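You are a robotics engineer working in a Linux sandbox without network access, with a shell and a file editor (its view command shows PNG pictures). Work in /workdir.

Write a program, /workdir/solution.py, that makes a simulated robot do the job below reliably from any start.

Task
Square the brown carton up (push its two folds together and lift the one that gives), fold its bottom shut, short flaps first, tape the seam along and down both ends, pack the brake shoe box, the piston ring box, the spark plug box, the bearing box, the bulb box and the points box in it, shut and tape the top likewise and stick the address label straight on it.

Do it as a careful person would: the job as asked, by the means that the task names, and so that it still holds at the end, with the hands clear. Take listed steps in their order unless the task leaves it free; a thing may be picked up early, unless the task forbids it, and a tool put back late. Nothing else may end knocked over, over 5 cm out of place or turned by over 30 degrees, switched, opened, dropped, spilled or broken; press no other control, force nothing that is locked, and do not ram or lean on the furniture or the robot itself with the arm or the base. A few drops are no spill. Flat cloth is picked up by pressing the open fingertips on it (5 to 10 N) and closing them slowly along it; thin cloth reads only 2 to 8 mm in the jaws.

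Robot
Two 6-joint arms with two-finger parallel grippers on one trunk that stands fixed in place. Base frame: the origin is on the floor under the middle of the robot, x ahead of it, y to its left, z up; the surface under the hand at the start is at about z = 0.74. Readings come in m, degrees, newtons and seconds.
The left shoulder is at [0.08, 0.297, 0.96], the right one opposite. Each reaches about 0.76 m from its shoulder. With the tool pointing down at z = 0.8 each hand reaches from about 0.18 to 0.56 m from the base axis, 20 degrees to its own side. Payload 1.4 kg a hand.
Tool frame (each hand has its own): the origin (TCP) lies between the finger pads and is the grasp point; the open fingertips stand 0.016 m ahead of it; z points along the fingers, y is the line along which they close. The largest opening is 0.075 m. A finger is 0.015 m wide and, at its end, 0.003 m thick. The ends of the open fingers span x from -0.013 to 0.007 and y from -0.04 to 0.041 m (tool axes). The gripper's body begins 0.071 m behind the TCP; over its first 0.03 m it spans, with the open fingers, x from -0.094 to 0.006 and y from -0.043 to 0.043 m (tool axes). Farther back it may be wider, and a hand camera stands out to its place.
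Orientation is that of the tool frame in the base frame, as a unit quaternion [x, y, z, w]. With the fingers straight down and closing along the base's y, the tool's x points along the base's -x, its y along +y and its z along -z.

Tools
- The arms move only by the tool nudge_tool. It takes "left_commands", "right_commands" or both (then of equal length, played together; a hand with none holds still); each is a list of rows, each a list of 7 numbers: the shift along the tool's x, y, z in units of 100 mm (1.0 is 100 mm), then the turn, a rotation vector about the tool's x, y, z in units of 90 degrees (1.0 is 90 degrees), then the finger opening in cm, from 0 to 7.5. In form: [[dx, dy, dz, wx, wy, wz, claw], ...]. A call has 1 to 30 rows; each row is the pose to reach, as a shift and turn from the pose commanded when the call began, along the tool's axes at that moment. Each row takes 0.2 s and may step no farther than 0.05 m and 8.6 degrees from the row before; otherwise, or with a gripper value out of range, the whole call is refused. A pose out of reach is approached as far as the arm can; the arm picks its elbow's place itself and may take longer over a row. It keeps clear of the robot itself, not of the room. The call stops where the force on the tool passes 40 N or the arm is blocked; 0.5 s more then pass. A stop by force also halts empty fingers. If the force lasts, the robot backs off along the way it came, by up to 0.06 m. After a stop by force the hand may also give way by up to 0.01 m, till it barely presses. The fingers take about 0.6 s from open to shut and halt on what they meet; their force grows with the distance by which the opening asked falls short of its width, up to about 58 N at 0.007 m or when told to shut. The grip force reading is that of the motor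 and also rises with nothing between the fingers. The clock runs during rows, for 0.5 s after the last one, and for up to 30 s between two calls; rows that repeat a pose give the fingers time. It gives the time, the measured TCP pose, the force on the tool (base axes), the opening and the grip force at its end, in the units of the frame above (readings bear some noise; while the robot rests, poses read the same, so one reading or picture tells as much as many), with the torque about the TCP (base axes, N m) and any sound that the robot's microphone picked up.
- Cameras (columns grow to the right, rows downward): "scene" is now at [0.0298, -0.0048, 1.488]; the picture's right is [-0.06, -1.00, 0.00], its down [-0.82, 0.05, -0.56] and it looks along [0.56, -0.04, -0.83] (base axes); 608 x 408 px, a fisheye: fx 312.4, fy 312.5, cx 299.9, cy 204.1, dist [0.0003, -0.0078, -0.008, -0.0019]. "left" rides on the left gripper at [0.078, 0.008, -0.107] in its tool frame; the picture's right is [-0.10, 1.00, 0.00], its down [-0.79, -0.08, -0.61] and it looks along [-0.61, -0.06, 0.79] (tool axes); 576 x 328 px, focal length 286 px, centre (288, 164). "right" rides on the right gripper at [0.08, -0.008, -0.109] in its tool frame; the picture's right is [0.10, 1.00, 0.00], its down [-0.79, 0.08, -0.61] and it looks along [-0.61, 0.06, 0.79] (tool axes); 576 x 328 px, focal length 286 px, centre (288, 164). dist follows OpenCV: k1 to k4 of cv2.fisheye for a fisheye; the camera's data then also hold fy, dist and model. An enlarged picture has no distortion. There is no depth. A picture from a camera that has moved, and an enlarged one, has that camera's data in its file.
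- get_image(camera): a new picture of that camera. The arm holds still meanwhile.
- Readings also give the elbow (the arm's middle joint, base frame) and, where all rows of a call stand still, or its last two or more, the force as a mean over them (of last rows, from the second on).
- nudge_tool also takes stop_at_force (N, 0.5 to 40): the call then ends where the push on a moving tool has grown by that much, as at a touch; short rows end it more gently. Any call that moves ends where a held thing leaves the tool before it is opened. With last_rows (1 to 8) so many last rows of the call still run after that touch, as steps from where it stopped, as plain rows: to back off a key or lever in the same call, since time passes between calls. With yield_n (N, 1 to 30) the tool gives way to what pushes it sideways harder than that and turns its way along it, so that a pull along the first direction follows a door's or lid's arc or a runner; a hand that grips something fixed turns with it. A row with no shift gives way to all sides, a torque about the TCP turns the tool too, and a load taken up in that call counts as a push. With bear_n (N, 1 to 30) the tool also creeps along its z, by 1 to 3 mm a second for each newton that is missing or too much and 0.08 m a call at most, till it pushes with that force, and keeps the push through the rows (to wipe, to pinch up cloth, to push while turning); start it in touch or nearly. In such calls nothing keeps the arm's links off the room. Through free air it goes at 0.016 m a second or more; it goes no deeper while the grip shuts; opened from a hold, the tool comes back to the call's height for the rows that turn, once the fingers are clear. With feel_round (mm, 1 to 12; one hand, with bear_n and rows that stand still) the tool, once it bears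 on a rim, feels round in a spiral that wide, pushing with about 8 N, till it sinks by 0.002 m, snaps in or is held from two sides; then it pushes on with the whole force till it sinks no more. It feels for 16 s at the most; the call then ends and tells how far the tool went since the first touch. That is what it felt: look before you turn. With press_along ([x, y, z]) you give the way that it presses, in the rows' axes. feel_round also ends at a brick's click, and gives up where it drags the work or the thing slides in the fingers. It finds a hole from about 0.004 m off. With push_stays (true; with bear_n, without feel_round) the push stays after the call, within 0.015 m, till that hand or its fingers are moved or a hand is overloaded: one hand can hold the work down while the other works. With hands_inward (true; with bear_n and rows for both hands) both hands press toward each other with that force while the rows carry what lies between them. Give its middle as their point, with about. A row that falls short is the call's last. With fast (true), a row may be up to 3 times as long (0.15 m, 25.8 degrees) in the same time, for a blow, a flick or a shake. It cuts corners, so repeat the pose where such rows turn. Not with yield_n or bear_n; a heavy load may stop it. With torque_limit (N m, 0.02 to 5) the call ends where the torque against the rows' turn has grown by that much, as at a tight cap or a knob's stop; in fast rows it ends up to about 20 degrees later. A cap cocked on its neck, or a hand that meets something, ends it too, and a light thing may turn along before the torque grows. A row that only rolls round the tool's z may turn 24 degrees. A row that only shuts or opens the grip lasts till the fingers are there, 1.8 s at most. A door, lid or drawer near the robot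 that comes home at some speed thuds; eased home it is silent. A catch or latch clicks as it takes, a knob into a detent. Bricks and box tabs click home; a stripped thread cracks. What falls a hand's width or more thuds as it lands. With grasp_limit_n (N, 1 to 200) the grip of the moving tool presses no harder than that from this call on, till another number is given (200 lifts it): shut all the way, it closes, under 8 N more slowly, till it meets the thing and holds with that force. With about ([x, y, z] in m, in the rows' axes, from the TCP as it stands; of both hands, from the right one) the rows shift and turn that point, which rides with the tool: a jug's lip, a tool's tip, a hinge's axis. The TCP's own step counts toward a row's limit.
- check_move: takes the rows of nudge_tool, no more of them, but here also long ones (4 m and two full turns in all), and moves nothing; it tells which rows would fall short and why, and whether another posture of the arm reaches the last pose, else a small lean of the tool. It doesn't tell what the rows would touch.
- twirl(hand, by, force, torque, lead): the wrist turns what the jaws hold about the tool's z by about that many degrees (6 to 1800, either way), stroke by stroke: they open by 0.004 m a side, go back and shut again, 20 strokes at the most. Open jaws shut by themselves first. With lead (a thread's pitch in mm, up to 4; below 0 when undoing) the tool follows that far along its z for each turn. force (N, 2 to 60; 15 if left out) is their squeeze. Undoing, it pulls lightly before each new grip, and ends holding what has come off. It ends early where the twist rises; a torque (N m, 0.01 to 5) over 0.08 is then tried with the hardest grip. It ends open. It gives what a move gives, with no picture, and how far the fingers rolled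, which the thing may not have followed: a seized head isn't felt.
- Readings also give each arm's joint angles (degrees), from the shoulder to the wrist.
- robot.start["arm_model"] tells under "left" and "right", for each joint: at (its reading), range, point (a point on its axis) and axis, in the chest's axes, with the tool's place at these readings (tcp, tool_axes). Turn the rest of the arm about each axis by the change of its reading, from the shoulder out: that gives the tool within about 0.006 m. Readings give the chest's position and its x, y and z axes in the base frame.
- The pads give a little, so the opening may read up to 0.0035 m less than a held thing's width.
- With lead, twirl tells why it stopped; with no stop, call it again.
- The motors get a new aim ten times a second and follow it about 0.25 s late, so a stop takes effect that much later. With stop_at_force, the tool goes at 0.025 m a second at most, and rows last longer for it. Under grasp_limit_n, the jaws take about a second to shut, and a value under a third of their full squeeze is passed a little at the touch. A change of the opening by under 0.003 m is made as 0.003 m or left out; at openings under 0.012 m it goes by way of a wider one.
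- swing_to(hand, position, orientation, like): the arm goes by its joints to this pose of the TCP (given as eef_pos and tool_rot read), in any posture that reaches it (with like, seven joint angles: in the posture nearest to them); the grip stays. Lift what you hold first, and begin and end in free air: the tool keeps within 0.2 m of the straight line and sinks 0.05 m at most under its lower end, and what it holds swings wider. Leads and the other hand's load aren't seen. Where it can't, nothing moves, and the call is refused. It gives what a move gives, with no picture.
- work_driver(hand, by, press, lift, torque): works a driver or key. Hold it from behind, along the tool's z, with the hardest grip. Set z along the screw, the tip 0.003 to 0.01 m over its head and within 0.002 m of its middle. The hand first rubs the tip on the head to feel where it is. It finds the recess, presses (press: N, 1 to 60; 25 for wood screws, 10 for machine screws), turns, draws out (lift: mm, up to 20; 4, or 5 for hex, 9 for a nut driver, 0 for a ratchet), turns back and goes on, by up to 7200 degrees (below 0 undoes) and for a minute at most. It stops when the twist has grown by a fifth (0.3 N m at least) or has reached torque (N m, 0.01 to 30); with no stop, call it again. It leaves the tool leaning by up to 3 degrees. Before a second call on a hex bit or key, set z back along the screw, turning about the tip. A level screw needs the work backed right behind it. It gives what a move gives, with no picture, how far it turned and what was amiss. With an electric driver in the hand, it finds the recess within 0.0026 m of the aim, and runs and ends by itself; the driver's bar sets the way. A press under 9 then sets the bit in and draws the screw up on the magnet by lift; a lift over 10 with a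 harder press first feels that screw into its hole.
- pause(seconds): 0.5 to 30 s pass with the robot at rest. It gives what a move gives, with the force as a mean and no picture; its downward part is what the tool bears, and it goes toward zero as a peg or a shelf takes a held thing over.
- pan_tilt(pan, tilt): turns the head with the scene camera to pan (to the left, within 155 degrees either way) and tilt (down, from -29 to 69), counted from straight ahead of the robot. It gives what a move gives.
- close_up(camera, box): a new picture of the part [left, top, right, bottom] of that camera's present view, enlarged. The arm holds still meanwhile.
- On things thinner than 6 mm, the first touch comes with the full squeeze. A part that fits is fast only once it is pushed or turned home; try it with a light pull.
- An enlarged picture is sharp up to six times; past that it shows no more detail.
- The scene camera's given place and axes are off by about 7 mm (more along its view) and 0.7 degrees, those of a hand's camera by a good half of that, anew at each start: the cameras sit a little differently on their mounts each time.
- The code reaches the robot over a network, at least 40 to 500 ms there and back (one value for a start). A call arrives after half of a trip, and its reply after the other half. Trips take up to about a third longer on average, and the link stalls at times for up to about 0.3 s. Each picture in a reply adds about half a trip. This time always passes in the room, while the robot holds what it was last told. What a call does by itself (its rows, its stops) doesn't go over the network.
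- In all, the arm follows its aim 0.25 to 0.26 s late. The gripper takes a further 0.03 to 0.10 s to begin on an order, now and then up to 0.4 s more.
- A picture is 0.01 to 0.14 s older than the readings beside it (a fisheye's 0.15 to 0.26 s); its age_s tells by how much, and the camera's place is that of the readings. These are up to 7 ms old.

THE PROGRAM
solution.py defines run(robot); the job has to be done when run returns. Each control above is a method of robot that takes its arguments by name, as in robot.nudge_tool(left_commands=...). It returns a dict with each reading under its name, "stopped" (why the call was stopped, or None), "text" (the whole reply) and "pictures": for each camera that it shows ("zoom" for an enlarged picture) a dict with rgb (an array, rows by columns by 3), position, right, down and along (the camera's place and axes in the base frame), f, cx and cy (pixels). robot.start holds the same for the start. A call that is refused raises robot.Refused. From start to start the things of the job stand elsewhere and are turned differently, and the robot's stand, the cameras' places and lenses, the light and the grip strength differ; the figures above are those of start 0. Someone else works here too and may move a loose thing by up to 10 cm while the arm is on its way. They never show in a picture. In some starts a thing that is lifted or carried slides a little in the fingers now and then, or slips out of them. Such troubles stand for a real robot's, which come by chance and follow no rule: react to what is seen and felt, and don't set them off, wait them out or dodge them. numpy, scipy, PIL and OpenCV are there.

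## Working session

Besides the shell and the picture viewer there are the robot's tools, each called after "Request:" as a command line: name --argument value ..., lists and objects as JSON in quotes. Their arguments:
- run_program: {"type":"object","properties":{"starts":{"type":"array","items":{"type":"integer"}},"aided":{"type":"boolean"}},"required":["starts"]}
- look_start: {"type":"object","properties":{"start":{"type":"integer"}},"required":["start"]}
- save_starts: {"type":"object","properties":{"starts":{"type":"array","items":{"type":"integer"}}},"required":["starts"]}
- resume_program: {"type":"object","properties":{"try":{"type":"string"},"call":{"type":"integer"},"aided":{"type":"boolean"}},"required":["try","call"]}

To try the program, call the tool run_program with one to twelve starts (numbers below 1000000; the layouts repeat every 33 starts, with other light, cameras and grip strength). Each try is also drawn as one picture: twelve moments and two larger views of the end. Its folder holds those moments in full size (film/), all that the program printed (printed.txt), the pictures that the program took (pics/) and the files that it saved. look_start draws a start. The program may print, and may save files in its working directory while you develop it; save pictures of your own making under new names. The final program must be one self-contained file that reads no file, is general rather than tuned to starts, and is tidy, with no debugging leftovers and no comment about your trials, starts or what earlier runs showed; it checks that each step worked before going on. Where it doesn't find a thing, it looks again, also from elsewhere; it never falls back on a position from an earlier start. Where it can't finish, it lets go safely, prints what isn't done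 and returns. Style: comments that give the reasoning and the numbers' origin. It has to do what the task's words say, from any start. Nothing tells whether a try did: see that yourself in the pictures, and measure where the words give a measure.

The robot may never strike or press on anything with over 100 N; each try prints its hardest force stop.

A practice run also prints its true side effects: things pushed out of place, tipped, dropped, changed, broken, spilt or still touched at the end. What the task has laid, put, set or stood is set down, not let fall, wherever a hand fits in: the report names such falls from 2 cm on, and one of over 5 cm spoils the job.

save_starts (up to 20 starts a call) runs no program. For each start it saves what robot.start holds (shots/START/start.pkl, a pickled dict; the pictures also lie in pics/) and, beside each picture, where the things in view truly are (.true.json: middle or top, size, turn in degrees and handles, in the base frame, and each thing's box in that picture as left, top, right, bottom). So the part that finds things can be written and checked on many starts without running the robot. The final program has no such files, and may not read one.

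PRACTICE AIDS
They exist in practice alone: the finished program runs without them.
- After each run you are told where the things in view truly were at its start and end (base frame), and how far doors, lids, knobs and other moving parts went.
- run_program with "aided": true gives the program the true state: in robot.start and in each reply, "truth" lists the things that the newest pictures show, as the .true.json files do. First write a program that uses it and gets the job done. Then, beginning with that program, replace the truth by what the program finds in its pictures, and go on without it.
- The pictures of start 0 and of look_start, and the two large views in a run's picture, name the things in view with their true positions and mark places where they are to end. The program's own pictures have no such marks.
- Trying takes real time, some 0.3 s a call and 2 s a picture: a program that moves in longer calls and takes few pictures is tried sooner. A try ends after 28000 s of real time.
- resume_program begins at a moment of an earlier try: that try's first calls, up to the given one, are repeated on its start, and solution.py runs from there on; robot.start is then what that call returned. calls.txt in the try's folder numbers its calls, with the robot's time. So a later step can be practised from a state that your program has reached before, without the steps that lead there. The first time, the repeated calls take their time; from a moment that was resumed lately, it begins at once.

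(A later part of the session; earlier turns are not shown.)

```bash
cd /workdir/runs; for r in 035 034; do echo "== $r"; awk '/^def run/,0' ${r}_start6/solution.py; tail -n 42 ${r}_start6/printed.txt | cut -c1-210; done
```

```text
== 035
def run(robot):
    B=Bot(robot); top=.917; C,y,R0=state(B); H=y+90; A=hdir(H); B.scam=B.pic('scene'); b=.024
    def to(a,h,lam,Fa=0,Fz=0,v=.006,**k):
        B.go(right=gun_cmd(C+A*a+Z*(top+h)+R0[:,0]*b,H,lam,A*Fa-Z*Fz),v=v,w=3,**k); P,G=roller_of(B.Rt)
        m=V((P-C)@A,P[2]-top)
        print(np.round((a,h,lam,Fa,Fz),3),'->',np.round((*m,(P-C)@R0[:,0]),3),'lam %.0f'%np.degrees(np.arcsin(G[2,1])))
        return m
    def z(a=.1): zoom_at(B,'scene',C+A*a+Z*(top),.3)
    m=to(.05,.014,20,0,4); m=to(.085,.014,48,0,3); ht=m[1]; a=.085
    while m[1]>ht-.012 and a<.15:
        a+=.004; m=to(a,min(ht,m[1]),48,0,2.5)
    m=to(m[0],m[1]-.008,48,-3,0); z()
    m=to(m[0],-.03,48,-4,0)
    m=to(m[0],-.055,48,-4,0); z()
    to(m[0],-.055,48,0,0)
    for d in (.02,.04,.06,.08,.1,.12): to(m[0]+d,-.055+d*.3,48-d*300)
    B.go(left=[press(1,C+A*.07+R0[:,0]*.06+Z*(top+.01),ypr(-85,49,-118)),press(1,C+A*.07+R0[:,0]*.12+Z*(top+.05),ypr(-85,49,-118))]); to(.19,.08,10,v=.02); to(0,.08,0,v=.02); z()
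 312.5 C[0.378, -0.034, 0.866] y-24.0 t90 lbf=92.4 bbf=90.3 bw=92.6 lw=87.4 fbf=90.3 rbf=90.4 ltf=1.2
  NOTE 317.5 ['heard: rip']
[ 0.05   0.014 20.     0.     4.   ] -> [0.051 0.014 0.018] lam 19
  NOTE 322.4 ['heard: rip']
[ 0.085  0.014 48.     0.     3.   ] -> [0.088 0.017 0.017] lam 47
[ 0.089  0.017 48.     0.     2.5  ] -> [0.091 0.017 0.017] lam 47
[ 0.093  0.017 48.     0.     2.5  ] -> [0.097 0.017 0.016] lam 47
[ 0.097  0.017 48.     0.     2.5  ] -> [0.099 0.017 0.015] lam 48
[ 0.101  0.017 48.     0.     2.5  ] -> [0.106 0.016 0.015] lam 47
[ 0.105  0.016 48.     0.     2.5  ] -> [0.114 0.006 0.015] lam 47
[ 0.109  0.006 48.     0.     2.5  ] -> [0.116 0.    0.013] lam 47
[ 0.116 -0.008 48.    -3.     0.   ] -> [0.11  0.008 0.017] lam 49
  NOTE 331.5 ['heard: rip']
[ 0.11 -0.03 48.   -4.    0.  ] -> [0.105 0.011 0.029] lam 48
[ 0.105 -0.055 48.    -4.     0.   ] -> [0.102 0.014 0.045] lam 48
[ 0.102 -0.055 48.     0.     0.   ] -> [ 0.112 -0.04   0.03 ] lam 47
[ 0.122 -0.049 42.     0.     0.   ] -> [ 0.124 -0.047  0.019] lam 42
[ 0.142 -0.043 36.     0.     0.   ] -> [ 0.144 -0.042  0.019] lam 36
[ 0.162 -0.037 30.     0.     0.   ] -> [ 0.165 -0.039  0.019] lam 30
[ 0.182 -0.031 24.     0.     0.   ] -> [ 0.184 -0.033  0.02 ] lam 25
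  NOTE 341.7 ['heard: snap']
[ 0.202 -0.025 18.     0.     0.   ] -> [ 0.205 -0.028  0.019] lam 18
[ 0.222 -0.019 12.     0.     0.   ] -> [ 0.224 -0.022  0.019] lam 12
[ 0.19  0.08 10.    0.    0.  ] -> [0.191 0.09  0.024] lam 10
[0.   0.08 0.   0.   0.  ] -> [0.002 0.086 0.021] lam -0
== 034
def run(robot):
    B=Bot(robot); top=.917; C,y,R0=state(B); H=y+90; A=hdir(H); B.scam=B.pic('scene'); b=.024
    def to(a,h,lam,Fa=0,Fz=0,v=.006,**k):
        B.go(right=gun_cmd(C+A*a+Z*(top+h)+R0[:,0]*b,H,lam,A*Fa-Z*Fz),v=v,w=3,**k); P,G=roller_of(B.Rt)
        m=V((P-C)@A,P[2]-top)
        print(np.round((a,h,lam,Fa,Fz),3),'->',np.round((*m,(P-C)@R0[:,0]),3),'lam %.0f'%np.degrees(np.arcsin(G[2,1])),'F',np.round((B.Rt.f@A,B.Rt.f[2]),1))
        return m
    def z(a=.1): zoom_at(B,'scene',C+A*a+Z*(top),.3); tr(B)
    m=to(.05,.014,20,0,4); m=to(.09,.014,45,0,3); ht=m[1]; z(); a=.09
    while m[1]>ht-.006 and a<.15:
        a+=.004; m=to(a,ht,45,0,2.5)
    z()
    to(m[0],min(m[1],ht-.015),48,-2,1); m=to(m[0],-.02,48,-4,0); z()
    m=to(m[0],-.055,48,-4,0); z()
    to(m[0],-.055,48,0,0); to(m[0]+.02,-.06,40); z(); to(m[0]+.06,-.06,40); z()
    B.go(left=[press(1,C+A*.07+R0[:,0]*.06+Z*(top+.01),ypr(-85,49,-118)),press(1,C+A*.07+R0[:,0]*.12+Z*(top+.05),ypr(-85,49,-118))]); to(.19,.08,20,v=.02); to(0,.08,0,v=.02); to(-.2,.06,0,v=.02); z(0)
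[ 0.11   0.002 48.    -2.     1.   ] -> [0.108 0.01  0.016] lam 48 F [0.5 0. ]
  NOTE 328.7 ['heard: rip']
[ 0.11 -0.02 48.   -4.    0.  ] -> [0.106 0.011 0.028] lam 48 F [ 3.  -0.1]
 328.7 C[0.378, -0.034, 0.866] y-24.0 t90 lbf=92.4 bbf=90.3 bw=92.6 lw=87.4 fbf=90.3 rbf=90.1 ltf=1.2
[ 0.106 -0.055 48.    -4.     0.   ] -> [0.102 0.014 0.046] lam 49 F [5.5 4.1]
 330.8 C[0.378, -0.034, 0.866] y-24.0 t90 lbf=92.4 bbf=90.3 lw=87.4 bw=92.6 fbf=90.3 rbf=90 ltf=1.2
[ 0.102 -0.055 48.     0.     0.   ] -> [ 0.112 -0.039  0.03 ] lam 47 F [ 1.9 -3.5]
[ 0.122 -0.06  40.     0.     0.   ] -> [ 0.124 -0.06   0.019] lam 40 F [ 0.2 -6. ]
 333.9 C[0.378, -0.034, 0.866] y-24.0 t90 lbf=92.4 bbf=90.3 bw=92.6 lw=87.4 fbf=90.3 rbf=90 ltf=1.2
[ 0.162 -0.06  40.     0.     0.   ] -> [ 0.162 -0.053  0.02 ] lam 40 F [-3. -5.]
 336.3 C[0.378, -0.034, 0.866] y-24.0 t90 lbf=92.4 bbf=90.3 bw=92.6 lw=87.4 fbf=90.3 rbf=90 ltf=1.2
  NOTE 340.8 ['heard: snap']
[ 0.19  0.08 20.    0.    0.  ] -> [0.192 0.082 0.023] lam 20 F [-0.9 -8.2]
[0.   0.08 0.   0.   0.  ] -> [-0.001  0.084  0.022] lam 1 F [ 3.7 -7.2]
AttributeError: 'NoneType' object has no attribute 'radians'

The above exception was the direct cause of the following exception:

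Traceback (most recent call last):
  File "solution.py", line 433, in run
    B.go(left=[press(1,C+A*.07+R0[:,0]*.06+Z*(top+.01),ypr(-85,49,-118)),press(1,C+A*.07+R0[:,0]*.12+Z*(top+.05),ypr(-85,49,-118))]); to(.19,.08,20,v=.02); to(0,.08,0,v=.02); to(-.2,.06,0,v=.02); z(0)
                                                                                                                                                                               ~~^^^^^^^^^^^^^^^^^
  File "solution.py", line 421, in to
    B.go(right=gun_cmd(C+A*a+Z*(top+h)+R0[:,0]*b,H,lam,A*Fa-Z*Fz),v=v,w=3,**k); P,G=roller_of(B.Rt)
               ~~~~~~~^^^^^^^^^^^^^^^^^^^^^^^^^^^^^^^^^^^^^^^^^^^
  File "solution.py", line 243, in gun_cmd
    return fk('right',q+give('right',q,[(P+G@(COM-ROLLER),Z*4.3),(P,push)]))+(0,)
                        ~~~~^^^^^^^^^^^^^^^^^^^^^^^^^^^^^^^^^^^^^^^^^^^^^^^
  File "solution.py", line 239, in give
    def give(h,q,loads): return np.degrees(torques(h,q,loads)/KJ)
                                           ~~~~~~~^^^^^^^^^^^
  File "solution.py", line 238, in torques
    P,A=axes_of(h,q); return sum(np.einsum('ij,ij->i',A,np.cross(at-P,F)) for at,F in loads)
        ~~~~~~~^^^^^
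  File "solution.py", line 233, in axes_of
    P,A,t,R=model(h); q=np.radians(q); A=A.astype(float)
                        ~~~~~~~~~~^^^
TypeError: loop of ufunc does not support argument 0 of type NoneType which has no callable radians method
```

```bash
cd /workdir/runs; for r in 006_start0 007_start6 ; do echo "== $r"; awk '/^def run/,0' ${r}/solution.py; done; for r in 0[0-4]*; do echo -n "$r $(wc -l < $r/calls.txt); "; done
```

```text
== 006_start0
def run(robot):
    B=Bot(robot)
    B.go(right=(V(.3,-.25,.96),DOWN),left=(V(.25,.45,.96),DOWN)); B.st()
    G=V(.53,-.28,.77)
    for eye in ([.51,-.28,1.02],[.42,-.10,.94],[.52,-.04,.92],[.38,-.37,.99],[.62,-.12,.98]):
        p,R=lookpose('right',V(*eye),G); print(eye,p,margin('right',p,R))
        if p[2]<.83 or margin('right',p,R)<2: continue
        B.joint('right',p,R); B.st('', 'r'); 
        zoom_at(B,'right',G,.14)
    B.joint('right',V(.25,-.2,.96),DOWN)
    p,R=lookpose('right',V(.45,-.05,1.0),V(.85,0,.88)); B.joint('right',p,R); B.pic('right')
== 007_start6
def run(robot):
    B=Bot(robot); T=B.truth['brown carton']; c=V(*T['centre']); R0=rot(Z,T['yaw']+90); ax,ay=R0[:,0],R0[:,1]
    c[2]=.74
    RL=R0@rot(X,-35)@DOWN; RR=R0@rot(X,35)@DOWN
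    def tip(p,R): return p-R[:,2]*.016
    pl=c+ay*.135; pr=c-ay*.285
    B.go(left=(tip(pl+Z*.12,RL),RL,0),right=(tip(pr+Z*.12,RR),RR,0))
    B.go(left=(tip(pl+Z*.02,RL),),right=(tip(pr+Z*.02,RR),)); B.st()
    for z in (.012,.006,.002,-.002,-.006):
        B.go(left=(tip(pl+Z*z,RL),),right=(tip(pr+Z*z,RR),),hold=2); B.st(z)
    B.go(left=(tip(pl+Z*.001,RL),),right=(tip(pr+Z*.001,RR),),hold=2); B.st()
    B.pic('scene'); tr(B)
    B.go(left=(tip(c+ay*.112+Z*.001,RL),),right=(tip(c-ay*.258+Z*.001,RR),),v=.005); B.st(); tr(B)
    B.zoom('scene',[200,150,440,330])
    h=c-ay*.11+Z*.002
    for a in (5,10,20,30,45,60,75,90):
        p=h+.143*(-ay*np.cos(np.radians(a))+Z*np.sin(np.radians(a)))-ay*.003
        B.go(right=(tip(p,RR),),v=.008); B.st(a,'r'); tr(B)
        if a in (20,60,90): B.pic('scene')
    B.go(right=(B.Rt.cp-ay*.03,),v=.008); tr(B,'back')
    B.go(right=(B.Rt.cp-ay*.03,),v=.008); tr(B,'back')
    B.go(right=(B.Rt.cp-ay*.06,),v=.008); tr(B,'back')
    B.pic('scene'); tr(B)
002_start1 ; 004_start0 ; 005_start0 13; 006_start0 17; 007_start6 26; 008_start6 1; 009_start6 20; 010_start6 23; 011_start6 49; 012_start6 47; 013_start6 45; 014_start6 64; 015_start6 62; 016_start6 75; 017_start6 91; 018_start6 108; 019_start6 114; 020_start6 128; 021_start6 155; 022_start6 81; 023_start6 87; 024_start6 95; 025_start6 103; 026_start6 102; 027_start6 94; 028_start6 98; 029_start6 131; 030_start6 132; 031_start6 149; 032_start6 153; 033_start6 157; 034_start6 179; 035_start6 183; 036_start6 208; 037_start6 85; 038_start6 217; 039_start6 217; 040_start6 242; 041_start6 244; 042_start6 263; 043_start6 296; 044_start6 297; 045_start6 236; 046_start6 255; 047_start0 81; 047_start20 60; 047_start4 102; 047_start6 82; 048_start0 185; 048_start20 186; 048_start4 4; bash: 002_start1/calls.txt: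 No such file or directory
bash: 004_start0/calls.txt: No such file or directory
```

```bash
cd /workdir/runs; for r in 009 010 030 031 032 033 036 037 038 039 040 041 044; do echo "== $r"; awk '/^def run/,0' ${r}_start6/solution.py | cut -c1-330; done
```

```text
== 009
def run(robot):
    B=Bot(robot)
    B.go(left=(V(.25,.45,.96),DOWN))
    out=[]
    for m,p,R in poses():
        if m<3: continue
        for g in (0,7.5):
            B.joint('right',p,R,g); B.go(right=(p,R),hold=3)
            c=zoom_at(B,'scene',p-R[:,2]*.09,.30); out.append((c,B.Rt.p,B.Rt.R))
    pickle.dump(out,open('grip.pkl','wb'))
== 010
def run(robot):
    B=Bot(robot); c,R0,ax,ay=cf(B); D=R0@DOWN
    pl=c+ay*.04; pr=c-ay*.19
    B.go(left=(tip(pl+Z*.1,D),D,0),right=(tip(pr+Z*.1,D),D,0))
    B.go(left=(tip(pl-Z*.004,D),),right=(tip(pr-Z*.004,D),),v=.02); B.st()
    d=V(-.04,.02,0)
    B.go(left=(B.L.cp+d,),right=(B.Rt.cp+d,),v=.01); B.st(); tr(B,'drag')
    B.go(left=(B.L.cp+Z*.06,),right=(B.Rt.cp+Z*.06,)); tr(B)
    c,R0,ax,ay=cf(B)
    RL=R0@rot(X,-20)@DOWN; RR=R0@rot(X,15)@DOWN
    pl=c+ay*.128; pr=c-ay*.275
    B.go(left=[(tip(pl+Z*.06,RL),RL,0),(tip(pl-Z*.006,RL),)],right=[(tip(pr+Z*.06,RR),RR,0),(tip(pr-Z*.006,RR),)],v=.02); B.st()
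    B.go(left=(tip(c+ay*.112-Z*.003,RL),),right=(tip(c-ay*.258-Z*.002,RR),),v=.005); B.st(); tr(B)
    B.pic('scene')
    h=c-ay*.11+Z*.002
    for a in (3,6,10,20,30,45,60,75,90):
        RR=R0@rot(X,15+min(a,45)*.6)@DOWN; RL=R0@rot(X,-20-min(a,60)*.4)@DOWN
        p=h+.140*(-ay*np.cos(np.radians(a))+Z*np.sin(np.radians(a)))-ay*.002
        B.go(right=(tip(p,RR),RR),left=(tip(c+ay*.112-Z*.002,RL),RL),v=.008); B.st(a,'r'); tr(B)
        if a in (20,60,90): B.pic('scene')
    B.go(right=(B.Rt.cp-ay*.03,),v=.008); tr(B,'back')
    B.go(right=(B.Rt.cp-ay*.03,),v=.008); tr(B,'back')
    B.go(right=(B.Rt.cp-ay*.06,),v=.008); tr(B,'back')
    B.pic('scene'); tr(B)
== 030
def run(robot):
    B=Bot(robot); top=.917; C,y,R0=state(B); H=y+90; A=hdir(H)
    B.go(left=hold1(C,R0,top,0,13)[:2]+(3.5,),v=.005,hold=6); B.st('','l'); C,y,R0=state(B); B.scam=B.pic('scene')
    def to(a,h,lam,F=V(0,0,0),v=.006,**k):
        B.go(right=gun_cmd(C+A*a+Z*(top+h),H,lam,F),v=v,w=3,**k); P,G=roller_of(B.Rt)
        print((a,h,lam),'roller',np.round(((P-C)@A,(P-C)@R0[:,0],P[2]-top),3),'lam %.0f'%np.degrees(np.arcsin(G[2,1])),'F',np.round((B.Rt.f@A,B.Rt.f[2]),1),'FL',np.round((B.L.f@A,B.L.f[2]),1))
    def z(a=-.1): zoom_at(B,'scene',C+A*a+Z*(top),.2); tr(B)
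    to(-.145,-.045,0,v=.02); to(-.125,-.045,0); to(-.123,-.045,0,A*4,hold=3); z()
    to(-.123,-.02,0,A*4); to(-.123,0,0,A*4); z()
    to(-.118,.009,0,(A-Z)*3); to(-.11,.012,0,-Z*5+A*2); z()
    to(-.08,.012,0,-Z*5+A*2); z(); to(-.04,.012,3,-Z*5+A*2); z(-.08); 
== 031
def run(robot):
    B=Bot(robot); top=.917; C,y,R0=state(B); H=y+90; A=hdir(H)
    B.go(left=hold1(C,R0,top,0,13)[:2]+(3.5,),v=.005,hold=6); B.st('','l'); C,y,R0=state(B); B.scam=B.pic('scene')
    def to(a,h,lam,F=V(0,0,0),v=.006,**k):
        B.go(right=gun_cmd(C+A*a+Z*(top+h),H,lam,F),v=v,w=3,**k); P,G=roller_of(B.Rt)
        print((a,h,lam),'roller',np.round(((P-C)@A,(P-C)@R0[:,0],P[2]-top),3),'lam %.0f'%np.degrees(np.arcsin(G[2,1])),'F',np.round((B.Rt.f@A,B.Rt.f[2]),1),'FL',np.round((B.L.f@A,B.L.f[2]),1))
    def z(a=-.1): zoom_at(B,'scene',C+A*a+Z*(top),.2); tr(B)
    to(-.145,-.045,0,v=.02); to(-.125,-.045,0); to(-.123,-.045,0,A*4,hold=3); z()
    to(-.123,-.02,0,A*4); to(-.123,0,0,A*4); z()
    to(-.118,.009,0,(A-Z)*3); to(-.11,.012,0,-Z*5+A*2); z()
    to(-.08,.012,0,-Z*5+A*2); z(); to(-.04,.012,3,-Z*5+A*2); z(-.08); 
== 032
def run(robot):
    B=Bot(robot); top=.917; C,y,R0=state(B); H=y+90; A=hdir(H); B.scam=B.pic('scene'); b=.02
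    def to(a,h,lam,F=V(0,0,0),v=.006,**k):
        B.go(right=gun_cmd(C+A*a+Z*(top+h)+R0[:,0]*b,H,lam,F),v=v,w=3,**k); P,G=roller_of(B.Rt)
        print((a,h,lam),'roller',np.round(((P-C)@A,(P-C)@R0[:,0],P[2]-top),3),'lam %.0f'%np.degrees(np.arcsin(G[2,1])),'F',np.round((B.Rt.f@A,B.Rt.f[2]),1),'FL',np.round((B.L.f@A,B.L.f[2]),1))
    def z(a=-.1): zoom_at(B,'scene',C+A*a+Z*(top),.2); tr(B)
    to(-.145,-.045,0,v=.02); to(-.128,-.045,0); to(-.128,-.045,0,A*4,hold=3)
    to(-.128,-.02,0,A*4); to(-.128,0.01,0,A*3); z(); B.pic('left')
    to(-.122,.025,0,A*2); to(-.105,.025,0,A*2); z()
    to(-.10,.015,0,-Z*5+A*1); z(); to(-.07,.015,0,-Z*5+A*2); z(); to(-.03,.015,3,-Z*5+A*2); z(-.08); B.pic('left')
== 033
def run(robot):
    B=Bot(robot); top=.917; C,y,R0=state(B); H=y+90; A=hdir(H); B.scam=B.pic('scene'); b=.024
    def to(a,h,lam,Fa=0,Fz=0,v=.006,**k):
        B.go(right=gun_cmd(C+A*a+Z*(top+h)+R0[:,0]*b,H,lam,A*Fa-Z*Fz),v=v,w=3,**k); P,G=roller_of(B.Rt)
        m=V((P-C)@A,P[2]-top)
        print(np.round((a,h,lam,Fa,Fz),3),'->',np.round((*m,(P-C)@R0[:,0]),3),'lam %.0f'%np.degrees(np.arcsin(G[2,1])),'F',np.round((B.Rt.f@A,B.Rt.f[2]),1))
        return m
    def z(a=-.1): zoom_at(B,'scene',C+A*a+Z*(top),.3); tr(B)
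    to(-.145,-.05,0,v=.02); to(-.128,-.05,0); aw=to(-.128,-.05,0,5,hold=3)[0]
    h=-.015; m=to(aw,h,0,4)
    while m[0]<aw+.006 and h<.03:
        h+=.004; m=to(aw,h,0,3)
    to(max(m[0],aw+.015),m[1],0,1,2); m=to(max(m[0],aw+.025),.014,0,0,4); z()
    m=to(0,.014,5,0,4); ht=m[1]; z(-.05)
    B.go(left=[hold1(C,R0,top,0,0)[:2]+(3.5,),hold1(C,R0,top,.04,0,.11)[:2]+(3.5,)],v=.01); z(0)
    R=ypr(-85,49,-118); P=C+A*.07+R0[:,0]*.06+Z*top
    B.go(left=(B.L.cp+R0[:,0]*.08,None,0)); B.joint('left',*press(1,P+Z*.04+R0[:,0]*.02,R)); B.go(left=[press(1,P,R),press(1,P,R,-Z*9)],v=.008); z(0)
== 036
def run(robot):
    B=Bot(robot); top=.917; C,y,R0=state(B); H=y+90; A=hdir(H); B.scam=B.pic('scene'); b=.024; trim=V(0,0,0); out=[]
    B.notes=lambda r:[]
    def to(a,h,lam,Fa=0,Fz=0,v=.006,**k):
        t=V(a,h,b)+trim
        r=B.go(right=gun_cmd(C+A*t[0]+Z*(top+t[1])+R0[:,0]*t[2],H,lam,A*Fa-Z*Fz),v=v,w=3,**k); P,G=roller_of(B.Rt)
        m=V((P-C)@A,P[2]-top,(P-C)@R0[:,0]); trim[:]+=.5*(V(a,h,b)-m)*V(Fa==0,Fz==0,1)
        out.append('%d,%d,%d'%tuple(np.round(m*1e3))+''.join(' '+w.upper()*r['text'].count(w) for w in ('rip\n','snap') if w in r['text'] and 0)+''.join(' '+l[7:].upper() for l in r['text'].split('\n') if l.startswith('heard')))
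        return m
    def z(a=.1): zoom_at(B,'scene',C+A*a+Z*(top),.3)
    for a in np.arange(0,.096,.006): m=to(a,.014,5+a*450,0,5.5)
    ht=m[1]; print(' | '.join(out)); out.clear()
    to(.094,ht+.002,48); to(.122,ht+.002,48); to(.122,ht-.026,48); to(.118,ht-.026,48)
    for F in (1.5,3,4.5,5.5): m=to(.112,ht-.026,48,-F)
    print(' | '.join(out)); out.clear()
    for h in np.arange(.03,.085,.004): to(.112,ht-h,48,-5.5)
    print(' | '.join(out)); out.clear()
    to(.116,-.06,48,0,0)
    for d in (.02,.04,.06,.08,.1,.12): to(.112+d,-.06+d*.3,48-d*300)
    print(' | '.join(out)); out.clear()
    B.go(left=[press(1,C+A*.07+R0[:,0]*.06+Z*(top+.01),ypr(-85,49,-118)),press(1,C+A*.07+R0[:,0]*.12+Z*(top+.05),ypr(-85,49,-118))]); to(.19,.08,10,v=.02); to(0,.08,0,v=.02); z()
== 037
def run(robot):
    B=Bot(robot); top=.917; C,y,R0=state(B)
    turn_long(B,C,y,V(.405,.03,0),66,top); C,y,R0=state(B)
    jaw_fold(B,C,R0,top); C,y,R0=state(B)
== 038
def run(robot):
    B=Bot(robot); B.Rt.cg=0; top=.917
    B.joint('left',V(.25,.45,.98),DOWN,0)
    park_gun(B); B.joint('right',V(.3,-.3,.98),DOWN,0)
    C,y,R0=state(B)
    turn_cw(B,C,y,V(.40,.04,0),5,top); C,y,R0=state(B)
    quarter(B,C,R0,-.04,.855,.925,.74+.077+.04,dx=0)
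== 039
def run(robot):
    B=Bot(robot); top=.917
    C,y,R0=state(B)
    turn_cw(B,C,y,V(.40,.04,0),5,top); C,y,R0=state(B)
    quarter(B,C,R0,-.04,.855,.925,.74+.077+.04,dx=0)
== 040
def run(robot):
    B=Bot(robot); B.Rt.cg=0; top=.917
    B.joint('left',V(.25,.45,.98),DOWN,0)
    park_gun(B); B.joint('right',V(.3,-.3,.98),DOWN,0)
    C,y,R0=state(B)
    turn_cw(B,C,y,V(.40,.04,0),5,top); C,y,R0=state(B)
    quarter(B,C,R0,-.04,.855,.925,.74+.077+.04,dx=0)
    for n,t in B.truth.items():
        if 'carton' in n: print(n,t['centre'])
== 041
def run(robot):
    B=Bot(robot); B.Rt.cg=0; top=.917
    B.joint('left',V(.25,.45,.98),DOWN,0)
    park_gun(B); B.joint('right',V(.3,-.3,.98),DOWN,0)
    C,y,R0=state(B)
    turn_cw(B,C,y,V(.44,.04,0),-3,top); C,y,R0=state(B)
    quarter(B,C,R0,-.04,.855,.925,.74+.077+.04,dx=.02); ends(B)
== 044
def run(robot):
    B=Bot(robot); B.Rt.cg=0; top=.917
    B.joint('left',V(.25,.45,.98),DOWN,0)
    park_gun(B); B.joint('right',V(.3,-.3,.98),DOWN,0)
    C,y,R0=state(B)
    turn_cw(B,C,y,V(.44,.04,0),-3,top); C,y,R0=state(B)
    quarter(B,C,R0,-.038,.868,.925,.74+.077+.038,dx=.04,n=7); C,y,R0=walls(B); print(C,y)
    quarter(B,C,R0,-.042,.82,.90,.835,dx=.05,n=7,dy=.03); C,y,R0=walls(B); print(C,y)
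    if abs(B.truth['brown carton']['centre'][2]-.797)>.01: return
    B.joint('right',V(.25,-.35,.98),DOWN,0); B.go(left=(B.L.cp+V(0,.05,.1),)); B.joint('left',V(.25,.45,.98),DOWN,7); C,y,R0=walls(B)
    for n,t in B.truth.items():
        if 'carton' in n: print(n[6:],t.get('centre',t.get('top')),t.get('pivot'))
    pack(B,'points box',C,R0,.072,17,.748+.04)
    C,y,R0=walls(B); pack(B,'bulb box',C,R0,.028,0,.748+.04)
```

```bash
cd /workdir/runs; for r in 011 012 013 028 029 045; do echo "== $r"; awk '/^def run/,0' ${r}_start6/solution.py | cut -c1-300; done; tail -n 25 013_start6/printed.txt | cut -c1-160; tail -n 14 028_start6/printed.txt | cut -c1-200;  tail -n 12 029_start6/printed.txt | cut -c1-200
```

```text
== 011
def run(robot):
    B=Bot(robot); c,R0,ax,ay=cf(B); tr(B)
    h=c-ay*.11+Z*.002
    def at(a,r): return h+r*(-ay*cs(a)[0]+Z*cs(a)[1])
    RR=B.Rt.cR
    RL=R0@rot(X,-58)@DOWN
    B.go(left=(tip(c+ay*.112+Z*.004,RL),RL),v=.008); tr(B); B.st('','l')
    for a in (100,110,118):
        B.go(right=(tip(at(a,.135),RR),RR),v=.008); tr(B,a); B.st('','r')
    for amax in (125,140,155,168):
        RR=R0@rot(X,25)@DOWN
        B.go(right=(tip(at(amax-3,.125),RR),RR),left=(tip(c+ay*.26+Z*.09,RL),RL) if amax>125 else (B.L.cp,),v=.008); tr(B,amax);B.st('','r')
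        B.go(right=(tip(at(amax+3,.125),RR),RR),v=.008); tr(B,amax)
        B.go(right=[(tip(at(a,.135),RR),RR) for a in np.linspace(amax,45,8)],v=.01); tr(B,'back')
        B.read(robot.pause(seconds=3)); tr(B,'3s')
        B.go(left=(tip(c+ay*.112+Z*.004,RL),RL),v=.02)
        B.go(right=[(tip(at(a,.135),RR),RR) for a in np.linspace(45,118,8)],v=.01); tr(B,'118')
    B.pic('scene')
== 012
def run(robot):
    B=Bot(robot); c,R0,ax,ay=cf(B); tr(B)
    H=(('left',1),('right',-1)); ro=RO
    P0=c+Z*.077-ax*.03
    def both(P,b,w): return {h:(tip(P+ay*s*w,R0@squeeze_pose(s,b,ro)),R0@squeeze_pose(s,b,ro),0) for h,s in H}
    B.go(left=(B.L.cp+ay*.02+Z*.03,),right=(B.Rt.cp+Z*.02,))
    B.go(**both(P0+Z*.02,65,.15)); B.go(**both(P0,65,.13)); B.st()
    B.go(**both(P0,65,.095),v=.01); B.st(); tr(B)
    B.pic('scene')
    for t in (10,30,50,70,80):
        P=P0+ax*(-.02*t/90)+Z*(.112*np.sin(np.radians(min(90,t*1.5))))
        B.go(**both(P,65-t,.095),v=.015,w=5); B.st(t); print(B.truth['brown carton']['centre'],B.truth['brown carton']['tilt'],B.truth['brown carton']['foot_top_z']); tr(B)
    B.pic('scene')
    P[2]=.895
    B.go(**both(P,-15,.095),v=.005,w=5); B.st(t); tr(B)
    B.go(**both(P,-15,.14),v=.01); tr(B)
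    B.pic('scene'); print(B.last['truth'])
RO=-40
== 013
def run(robot):
    B=Bot(robot); c,R0,ax,ay=cf(B); tr(B)
    H=(('left',1),('right',-1)); ro=-40
    P0=c+Z*.077-ax*.025
    def both(P,b,w): return {h:(tip(P+ay*s*w,R0@squeeze_pose(s,b,ro)),R0@squeeze_pose(s,b,ro),0) for h,s in H}
    B.go(left=(B.L.cp+ay*.02+Z*.03,),right=(B.Rt.cp+Z*.02,))
    B.go(**both(P0+Z*.02,65,.15)); B.go(**both(P0,65,.13))
    B.go(**both(P0,65,.098),v=.01)
    for t in (10,30,50,70,85):
        P=P0+ax*(.0*t/90)+Z*(.135*np.sin(np.radians(min(90,t*1.8))))
        B.go(**both(P,65-t,.098)|{},v=.015,w=5); tr(B,t)
    B.st()
    P[2]=.885
    B.go(**both(P,-15,.098),v=.005,w=5); B.st(t); tr(B)
    B.go(**both(P,-15,.14),v=.01); tr(B)
    B.pic('scene'); tr(B)
    for t in B.last['truth']:
        if 'carton' in t['name']: print(t['name'][13:],t.get('centre'),t.get('pivot'),t.get('axis'))
== 028
def run(robot):
    B=Bot(robot); top=.917; C,y,R0=state(B)
    jaw_fold(B,C,R0,top); C,y,R0=state(B)
== 029
def run(robot):
    B=Bot(robot); top=.917; C,y,R0=state(B)
    flatten_long(B,C,R0,top); C,y,R0=state(B)
    take_gun(B); H=y+90; A=hdir(H)
    B.joint('right',*gun_cmd(C-A*.19+Z*(top-.03),H,0)); gt(B,'ready')
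    B.joint('left',*hold1(C,R0,top,.09)); B.go(left=hold1(C,R0,top,.05)); B.pic('scene')
    B.go(left=hold1(C,R0,top,0,10),v=.008,hold=3); B.st('','l'); state(B)
== 045
def run(robot):
    B=Bot(robot); B.Rt.cg=0; top=.917
    B.joint('left',V(.25,.45,.98),DOWN,0)
    park_gun(B); B.joint('right',V(.3,-.3,.98),DOWN,0)
    C,y,R0=state(B); t=B.truth['address label']; az=t['yaw']+90; A=hdir(az); L=V(*t['centre']); zoom_at(B,'scene',L,.25)
    R=labR(az,30); E=L-A*.042
    via(B,'right',tip(E-A*.05+Z*.08,R),R,3); B.go(right=(tip(E-A*.045+Z*.004,R),R),hold=1); e=B.Rt.cp-B.Rt.p; B.go(right=(B.Rt.cp+e,R),hold=1); B.pic('right'); B.st('','r')
    B.go(right=(tip(E+e,R),R),v=.008,hold=1); B.pic('right'); zoom_at(B,'scene',L,.25); B.st('','r')
    B.go(right=(None,None,0),hold=4,grasp_limit_n=20); B.pic('right'); lab(B,'shut')
    for d in (.02,.05,.09,.12):
        B.go(right=(tip(E+e-A*d+Z*d*.6,R),R),v=.008,hold=1); B.pic('right'); lab(B,d)
    zoom_at(B,'scene',L-A*.1+Z*.05,.25)
 64.7 C[0.415, 0.049, 0.742] y-89.0 t0 rw=89.8 lw=89.8 rbf=-0 rtf=-0 ltf=1.2 lbf=1.4 bw=90.2
10 72.0 C[0.406, 0.052, 0.765] y-89.0 t10 lw=90 rbf=-0 rw=90 lbf=1.4 ltf=1.2 rtf=-0 bw=90 bbf=-0.1
30 73.7 C[0.355, 0.051, 0.834] y-89.0 t46 lw=90 rbf=-0 rw=90 lbf=1.4 ltf=1.2 rtf=-0 bw=90
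50 75.2 C[0.319, 0.052, 0.892] y-90.0 t78 rbf=-0 lw=90 lbf=1.4 rw=90 ltf=1.2 rtf=-0 bbf=-0.1
70 76.7 C[0.31, 0.051, 0.904] y-90.0 t88 rbf=-0 lw=90 lbf=1.4 rw=90 ltf=1.2 rtf=-0 bbf=-0.1
85 78.0 C[0.306, 0.051, 0.914] y-90.0 t96 rbf=-0 lw=90 lbf=1.4 rw=90 ltf=1.2 rtf=-0 bbf=-0.1
 t=78.0 l p=[0.3889 0.1758 0.9509] err=[ -3.1  17.9 -11.7] rerr=[ 4.  -0.8 -1.1] F=[-3.1  5.5 -0.6] T=[ 0.08 -0.06 -0.05] op=0.0 gr=45.8
 t=78.0 r p=[ 0.3927 -0.0757  0.9497] err=[ -3.1 -15.  -12.9] rerr=[-3.9  0.2  0.2] F=[-6.3 -4.6 -1. ] T=[-0.13 -0.05  0.02] op=0.0 gr=45.9
85 t=81.5 l p=[0.3899 0.1765 0.8906] err=[-1.1 18.6 -5.3] rerr=[ 3.3 -0.6 -0.4] F=[0.6 4.7 2.1] T=[0.16 0.05 0.01] op=0.0 gr=45.9
85 t=81.5 r p=[ 0.3961 -0.0753  0.8906] err=[  1.3 -14.6  -5.3] rerr=[-2.4 -0.  -0.4] F=[ 2.4 -5.4  1.6] T=[-0.12  0.01  0.03] op=0.0 gr=45.6
 81.5 C[0.311, 0.051, 0.866] y-90.0 t90 lw=89.8 rw=89.8 rbf=-0 lbf=1.4 ltf=1.2 rtf=-0 bw=90.2
 83.2 C[0.311, 0.05, 0.866] y-90.0 t90 lw=89.8 rw=89.8 rbf=-0 lbf=1.4 ltf=1.2 rtf=-0 bw=90.2
 83.2 C[0.311, 0.05, 0.866] y-90.0 t90 lw=89.8 rw=89.8 rbf=-0 lbf=1.4 ltf=1.2 rtf=-0 bw=90.2
 [0.311, 0.05, 0.866] None None
inside None None None
left wall [0.387, 0.162, 0.866] [0.462, 0.161, 0.866] [0.0, 0.0, 1.0]
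right wall [0.388, -0.061, 0.866] [0.313, -0.06, 0.866] [0.0, 0.0, 1.0]
right bottom flap [0.388, -0.061, 0.951] [0.388, -0.061, 0.913] [-1.0, 0.0, 0.0]
left bottom flap [0.387, 0.161, 0.951] [0.387, 0.162, 0.913] [1.0, 0.0, 0.0]
left top flap [0.387, 0.161, 0.782] [0.387, 0.162, 0.82] [-1.0, 0.0, 0.0]
right top flap [0.388, -0.061, 0.782] [0.388, -0.061, 0.82] [1.0, 0.0, 0.0]
back wall [0.464, 0.051, 0.866] [0.463, -0.059, 0.866] [0.0, 0.0, 1.0]
right (38, 0, -0.004, 10) [-1.  1. -1.] [ -7.9 -10.8   1.9]
in 189.9 C[0.376, -0.038, 0.866] y-22.0 t90 fbf=35 bbf=43.3 bw=92.6 lbf=93.7 rbf=88.6 lw=87.4 btf=0.6
left (52, 0, -0.015, 7) [ 5. -5.  7.] [ 1.4 11.1  2.5]
right (52, 0, -0.015, 7) [ 2.  0. 12.] [ -7.7 -10.4   5. ]
left (62, 0, -0.015, 6) [ 5. -6.  6.] [0.5 8.9 4.5]
right (62, 0, -0.015, 6) [ 3.  0. 13.] [-5.8 -9.8  6.4]
turned 196.0 C[0.38, -0.033, 0.866] y-24.0 t90 bbf=71.5 fbf=57.5 bw=92.6 lbf=93.7 rbf=89.2 lw=87.4 btf=1.6 ftf=-1.5
 t=196.0 l p=[0.4293 0.0824 0.9379] err=[27.  25.4 11. ] rerr=[ 2.6 -5.4  4.4] F=[0.5 8.9 4.5] T=[ 0.02 -0.05 -0.02] op=0.0748 gr=0.1
 t=196.0 r p=[ 0.39   -0.0147  0.9466] err=[-13.3 -17.4  24.8] rerr=[0.6 2.3 0.4] F=[-5.8 -9.8  6.4] T=[-0.1  -0.03  0.07] op=0.0748 gr=1.4
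left (38, 0.075, 0.02) [ 1. -3. -5.] [-3.1 -0.4 -1.4]
right (38, 0.075, 0.02) [  4.  -3. -20.] [ 2.3  1.2 -0.4]
free 199.1 C[0.379, -0.035, 0.866] y-24.0 t90 bbf=38.5 fbf=30.1 bw=92.1 lbf=92.4 rbf=88.5 ftf=-0.3 lw=87.9
 199.1 C[0.379, -0.035, 0.866] y-24.0 t90 bbf=38.5 fbf=30.1 bw=92.1 lbf=92.4 rbf=88.5 ftf=-0.3 lw=87.9
{'name': 'brown carton inside', 'top': [0.41, 0.035, 0.911], 'size': [0.208, 0.138], 'yaw': -24.0}
 215.9 C[0.379, -0.034, 0.866] y-24.0 t90 bbf=48.7 fbf=43.2 bw=92.6 lbf=92.4 rbf=89 lw=87.4 btf=2
{'name': 'brown carton inside', 'top': [0.41, 0.036, 0.911], 'size': [0.208, 0.138], 'yaw': -24.0}
{'handle': (array([ 0.3774, -0.3644]), array([-0.9964, -0.0845]), array([0.0401, 0.1382])), 'hub': (array([ 0.4982, -0.3271]), array([0.0643, 0.0649]))}
[ 0.3774 -0.3644  0.769 ] 4.847551880681612 [ 0.4982 -0.3271  0.769 ]
grip t=232.3 r p=[ 0.4136 -0.3635  0.7753] err=[-3.7 -2.4  6.3] rerr=[0.3 0.2 0.4] F=[0.7 0.8 3.6] T=[ 0.05  0.13 -0.09] op=0.0218 gr=59.3
{'name': 'red tape gun', 'centre': [0.367, -0.326, 0.769], 'size': [0.307, 0.125, 0.058], 'yaw': -81.0, 'tilt': 0, 'foot_top_z': [0.74, 0.798], 'handles': [[0.336, -0.236, 0.769]]}
grip 257.6 roller [ 0.34  -0.471  0.755] lam 0.4 lean 88.7 dq [ 0.1 -1.3  0.7 -0.2 -0.9 -0.4] F [1.3 0.8 1.6] T [ 0.22  0.15 -0.04] 0.0218 [([0.366, -0.327, 0.769], [[0.335, -0.237, 0.769]])]
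lift 260.7 roller [ 0.331 -0.469  0.934] lam -2.4 lean 86.1 dq [-0.2  0.4  2.  -0.8 -3.3 -0.7] F [-0.9 -0.7 -5.8] T [0.19 0.08 0.  ] 0.0218 [([0.358, -0.325, 0.948], [[0.328, -0.235, 0.953]])]
ready 264.9 roller [ 0.574 -0.043  0.893] lam -0.1 lean 0.2 dq [ 0.  -0.4  3.4  4.6  0.9 -0.1] F [-10.4  -1.3  -8.2] T [0.02 0.03 0.  ] 0.0218 [([0.61, -0.072, 1.032], [[0.596, -0.064, 1.125]])]
 t=274.3 l p=[0.3326 0.0719 0.9384] err=[ 31.6 -25.9  49. ] rerr=[-8.8 -8.9  0.3] F=[-1.1  1.8 13.8] T=[-0.03  0.04  0.  ] op=0.0745 gr=0.0
 274.3 C[0.378, -0.035, 0.866] y-24.0 t90 lbf=92.4 lw=87.4 fbf=82.1 bbf=82.4 bw=92.6 ltf=1.2 ftf=-0 btf=1.4
{'name': 'brown carton inside', 'top': [0.41, 0.036, 0.911], 'size': [0.208, 0.138], 'yaw': -24.0}
```

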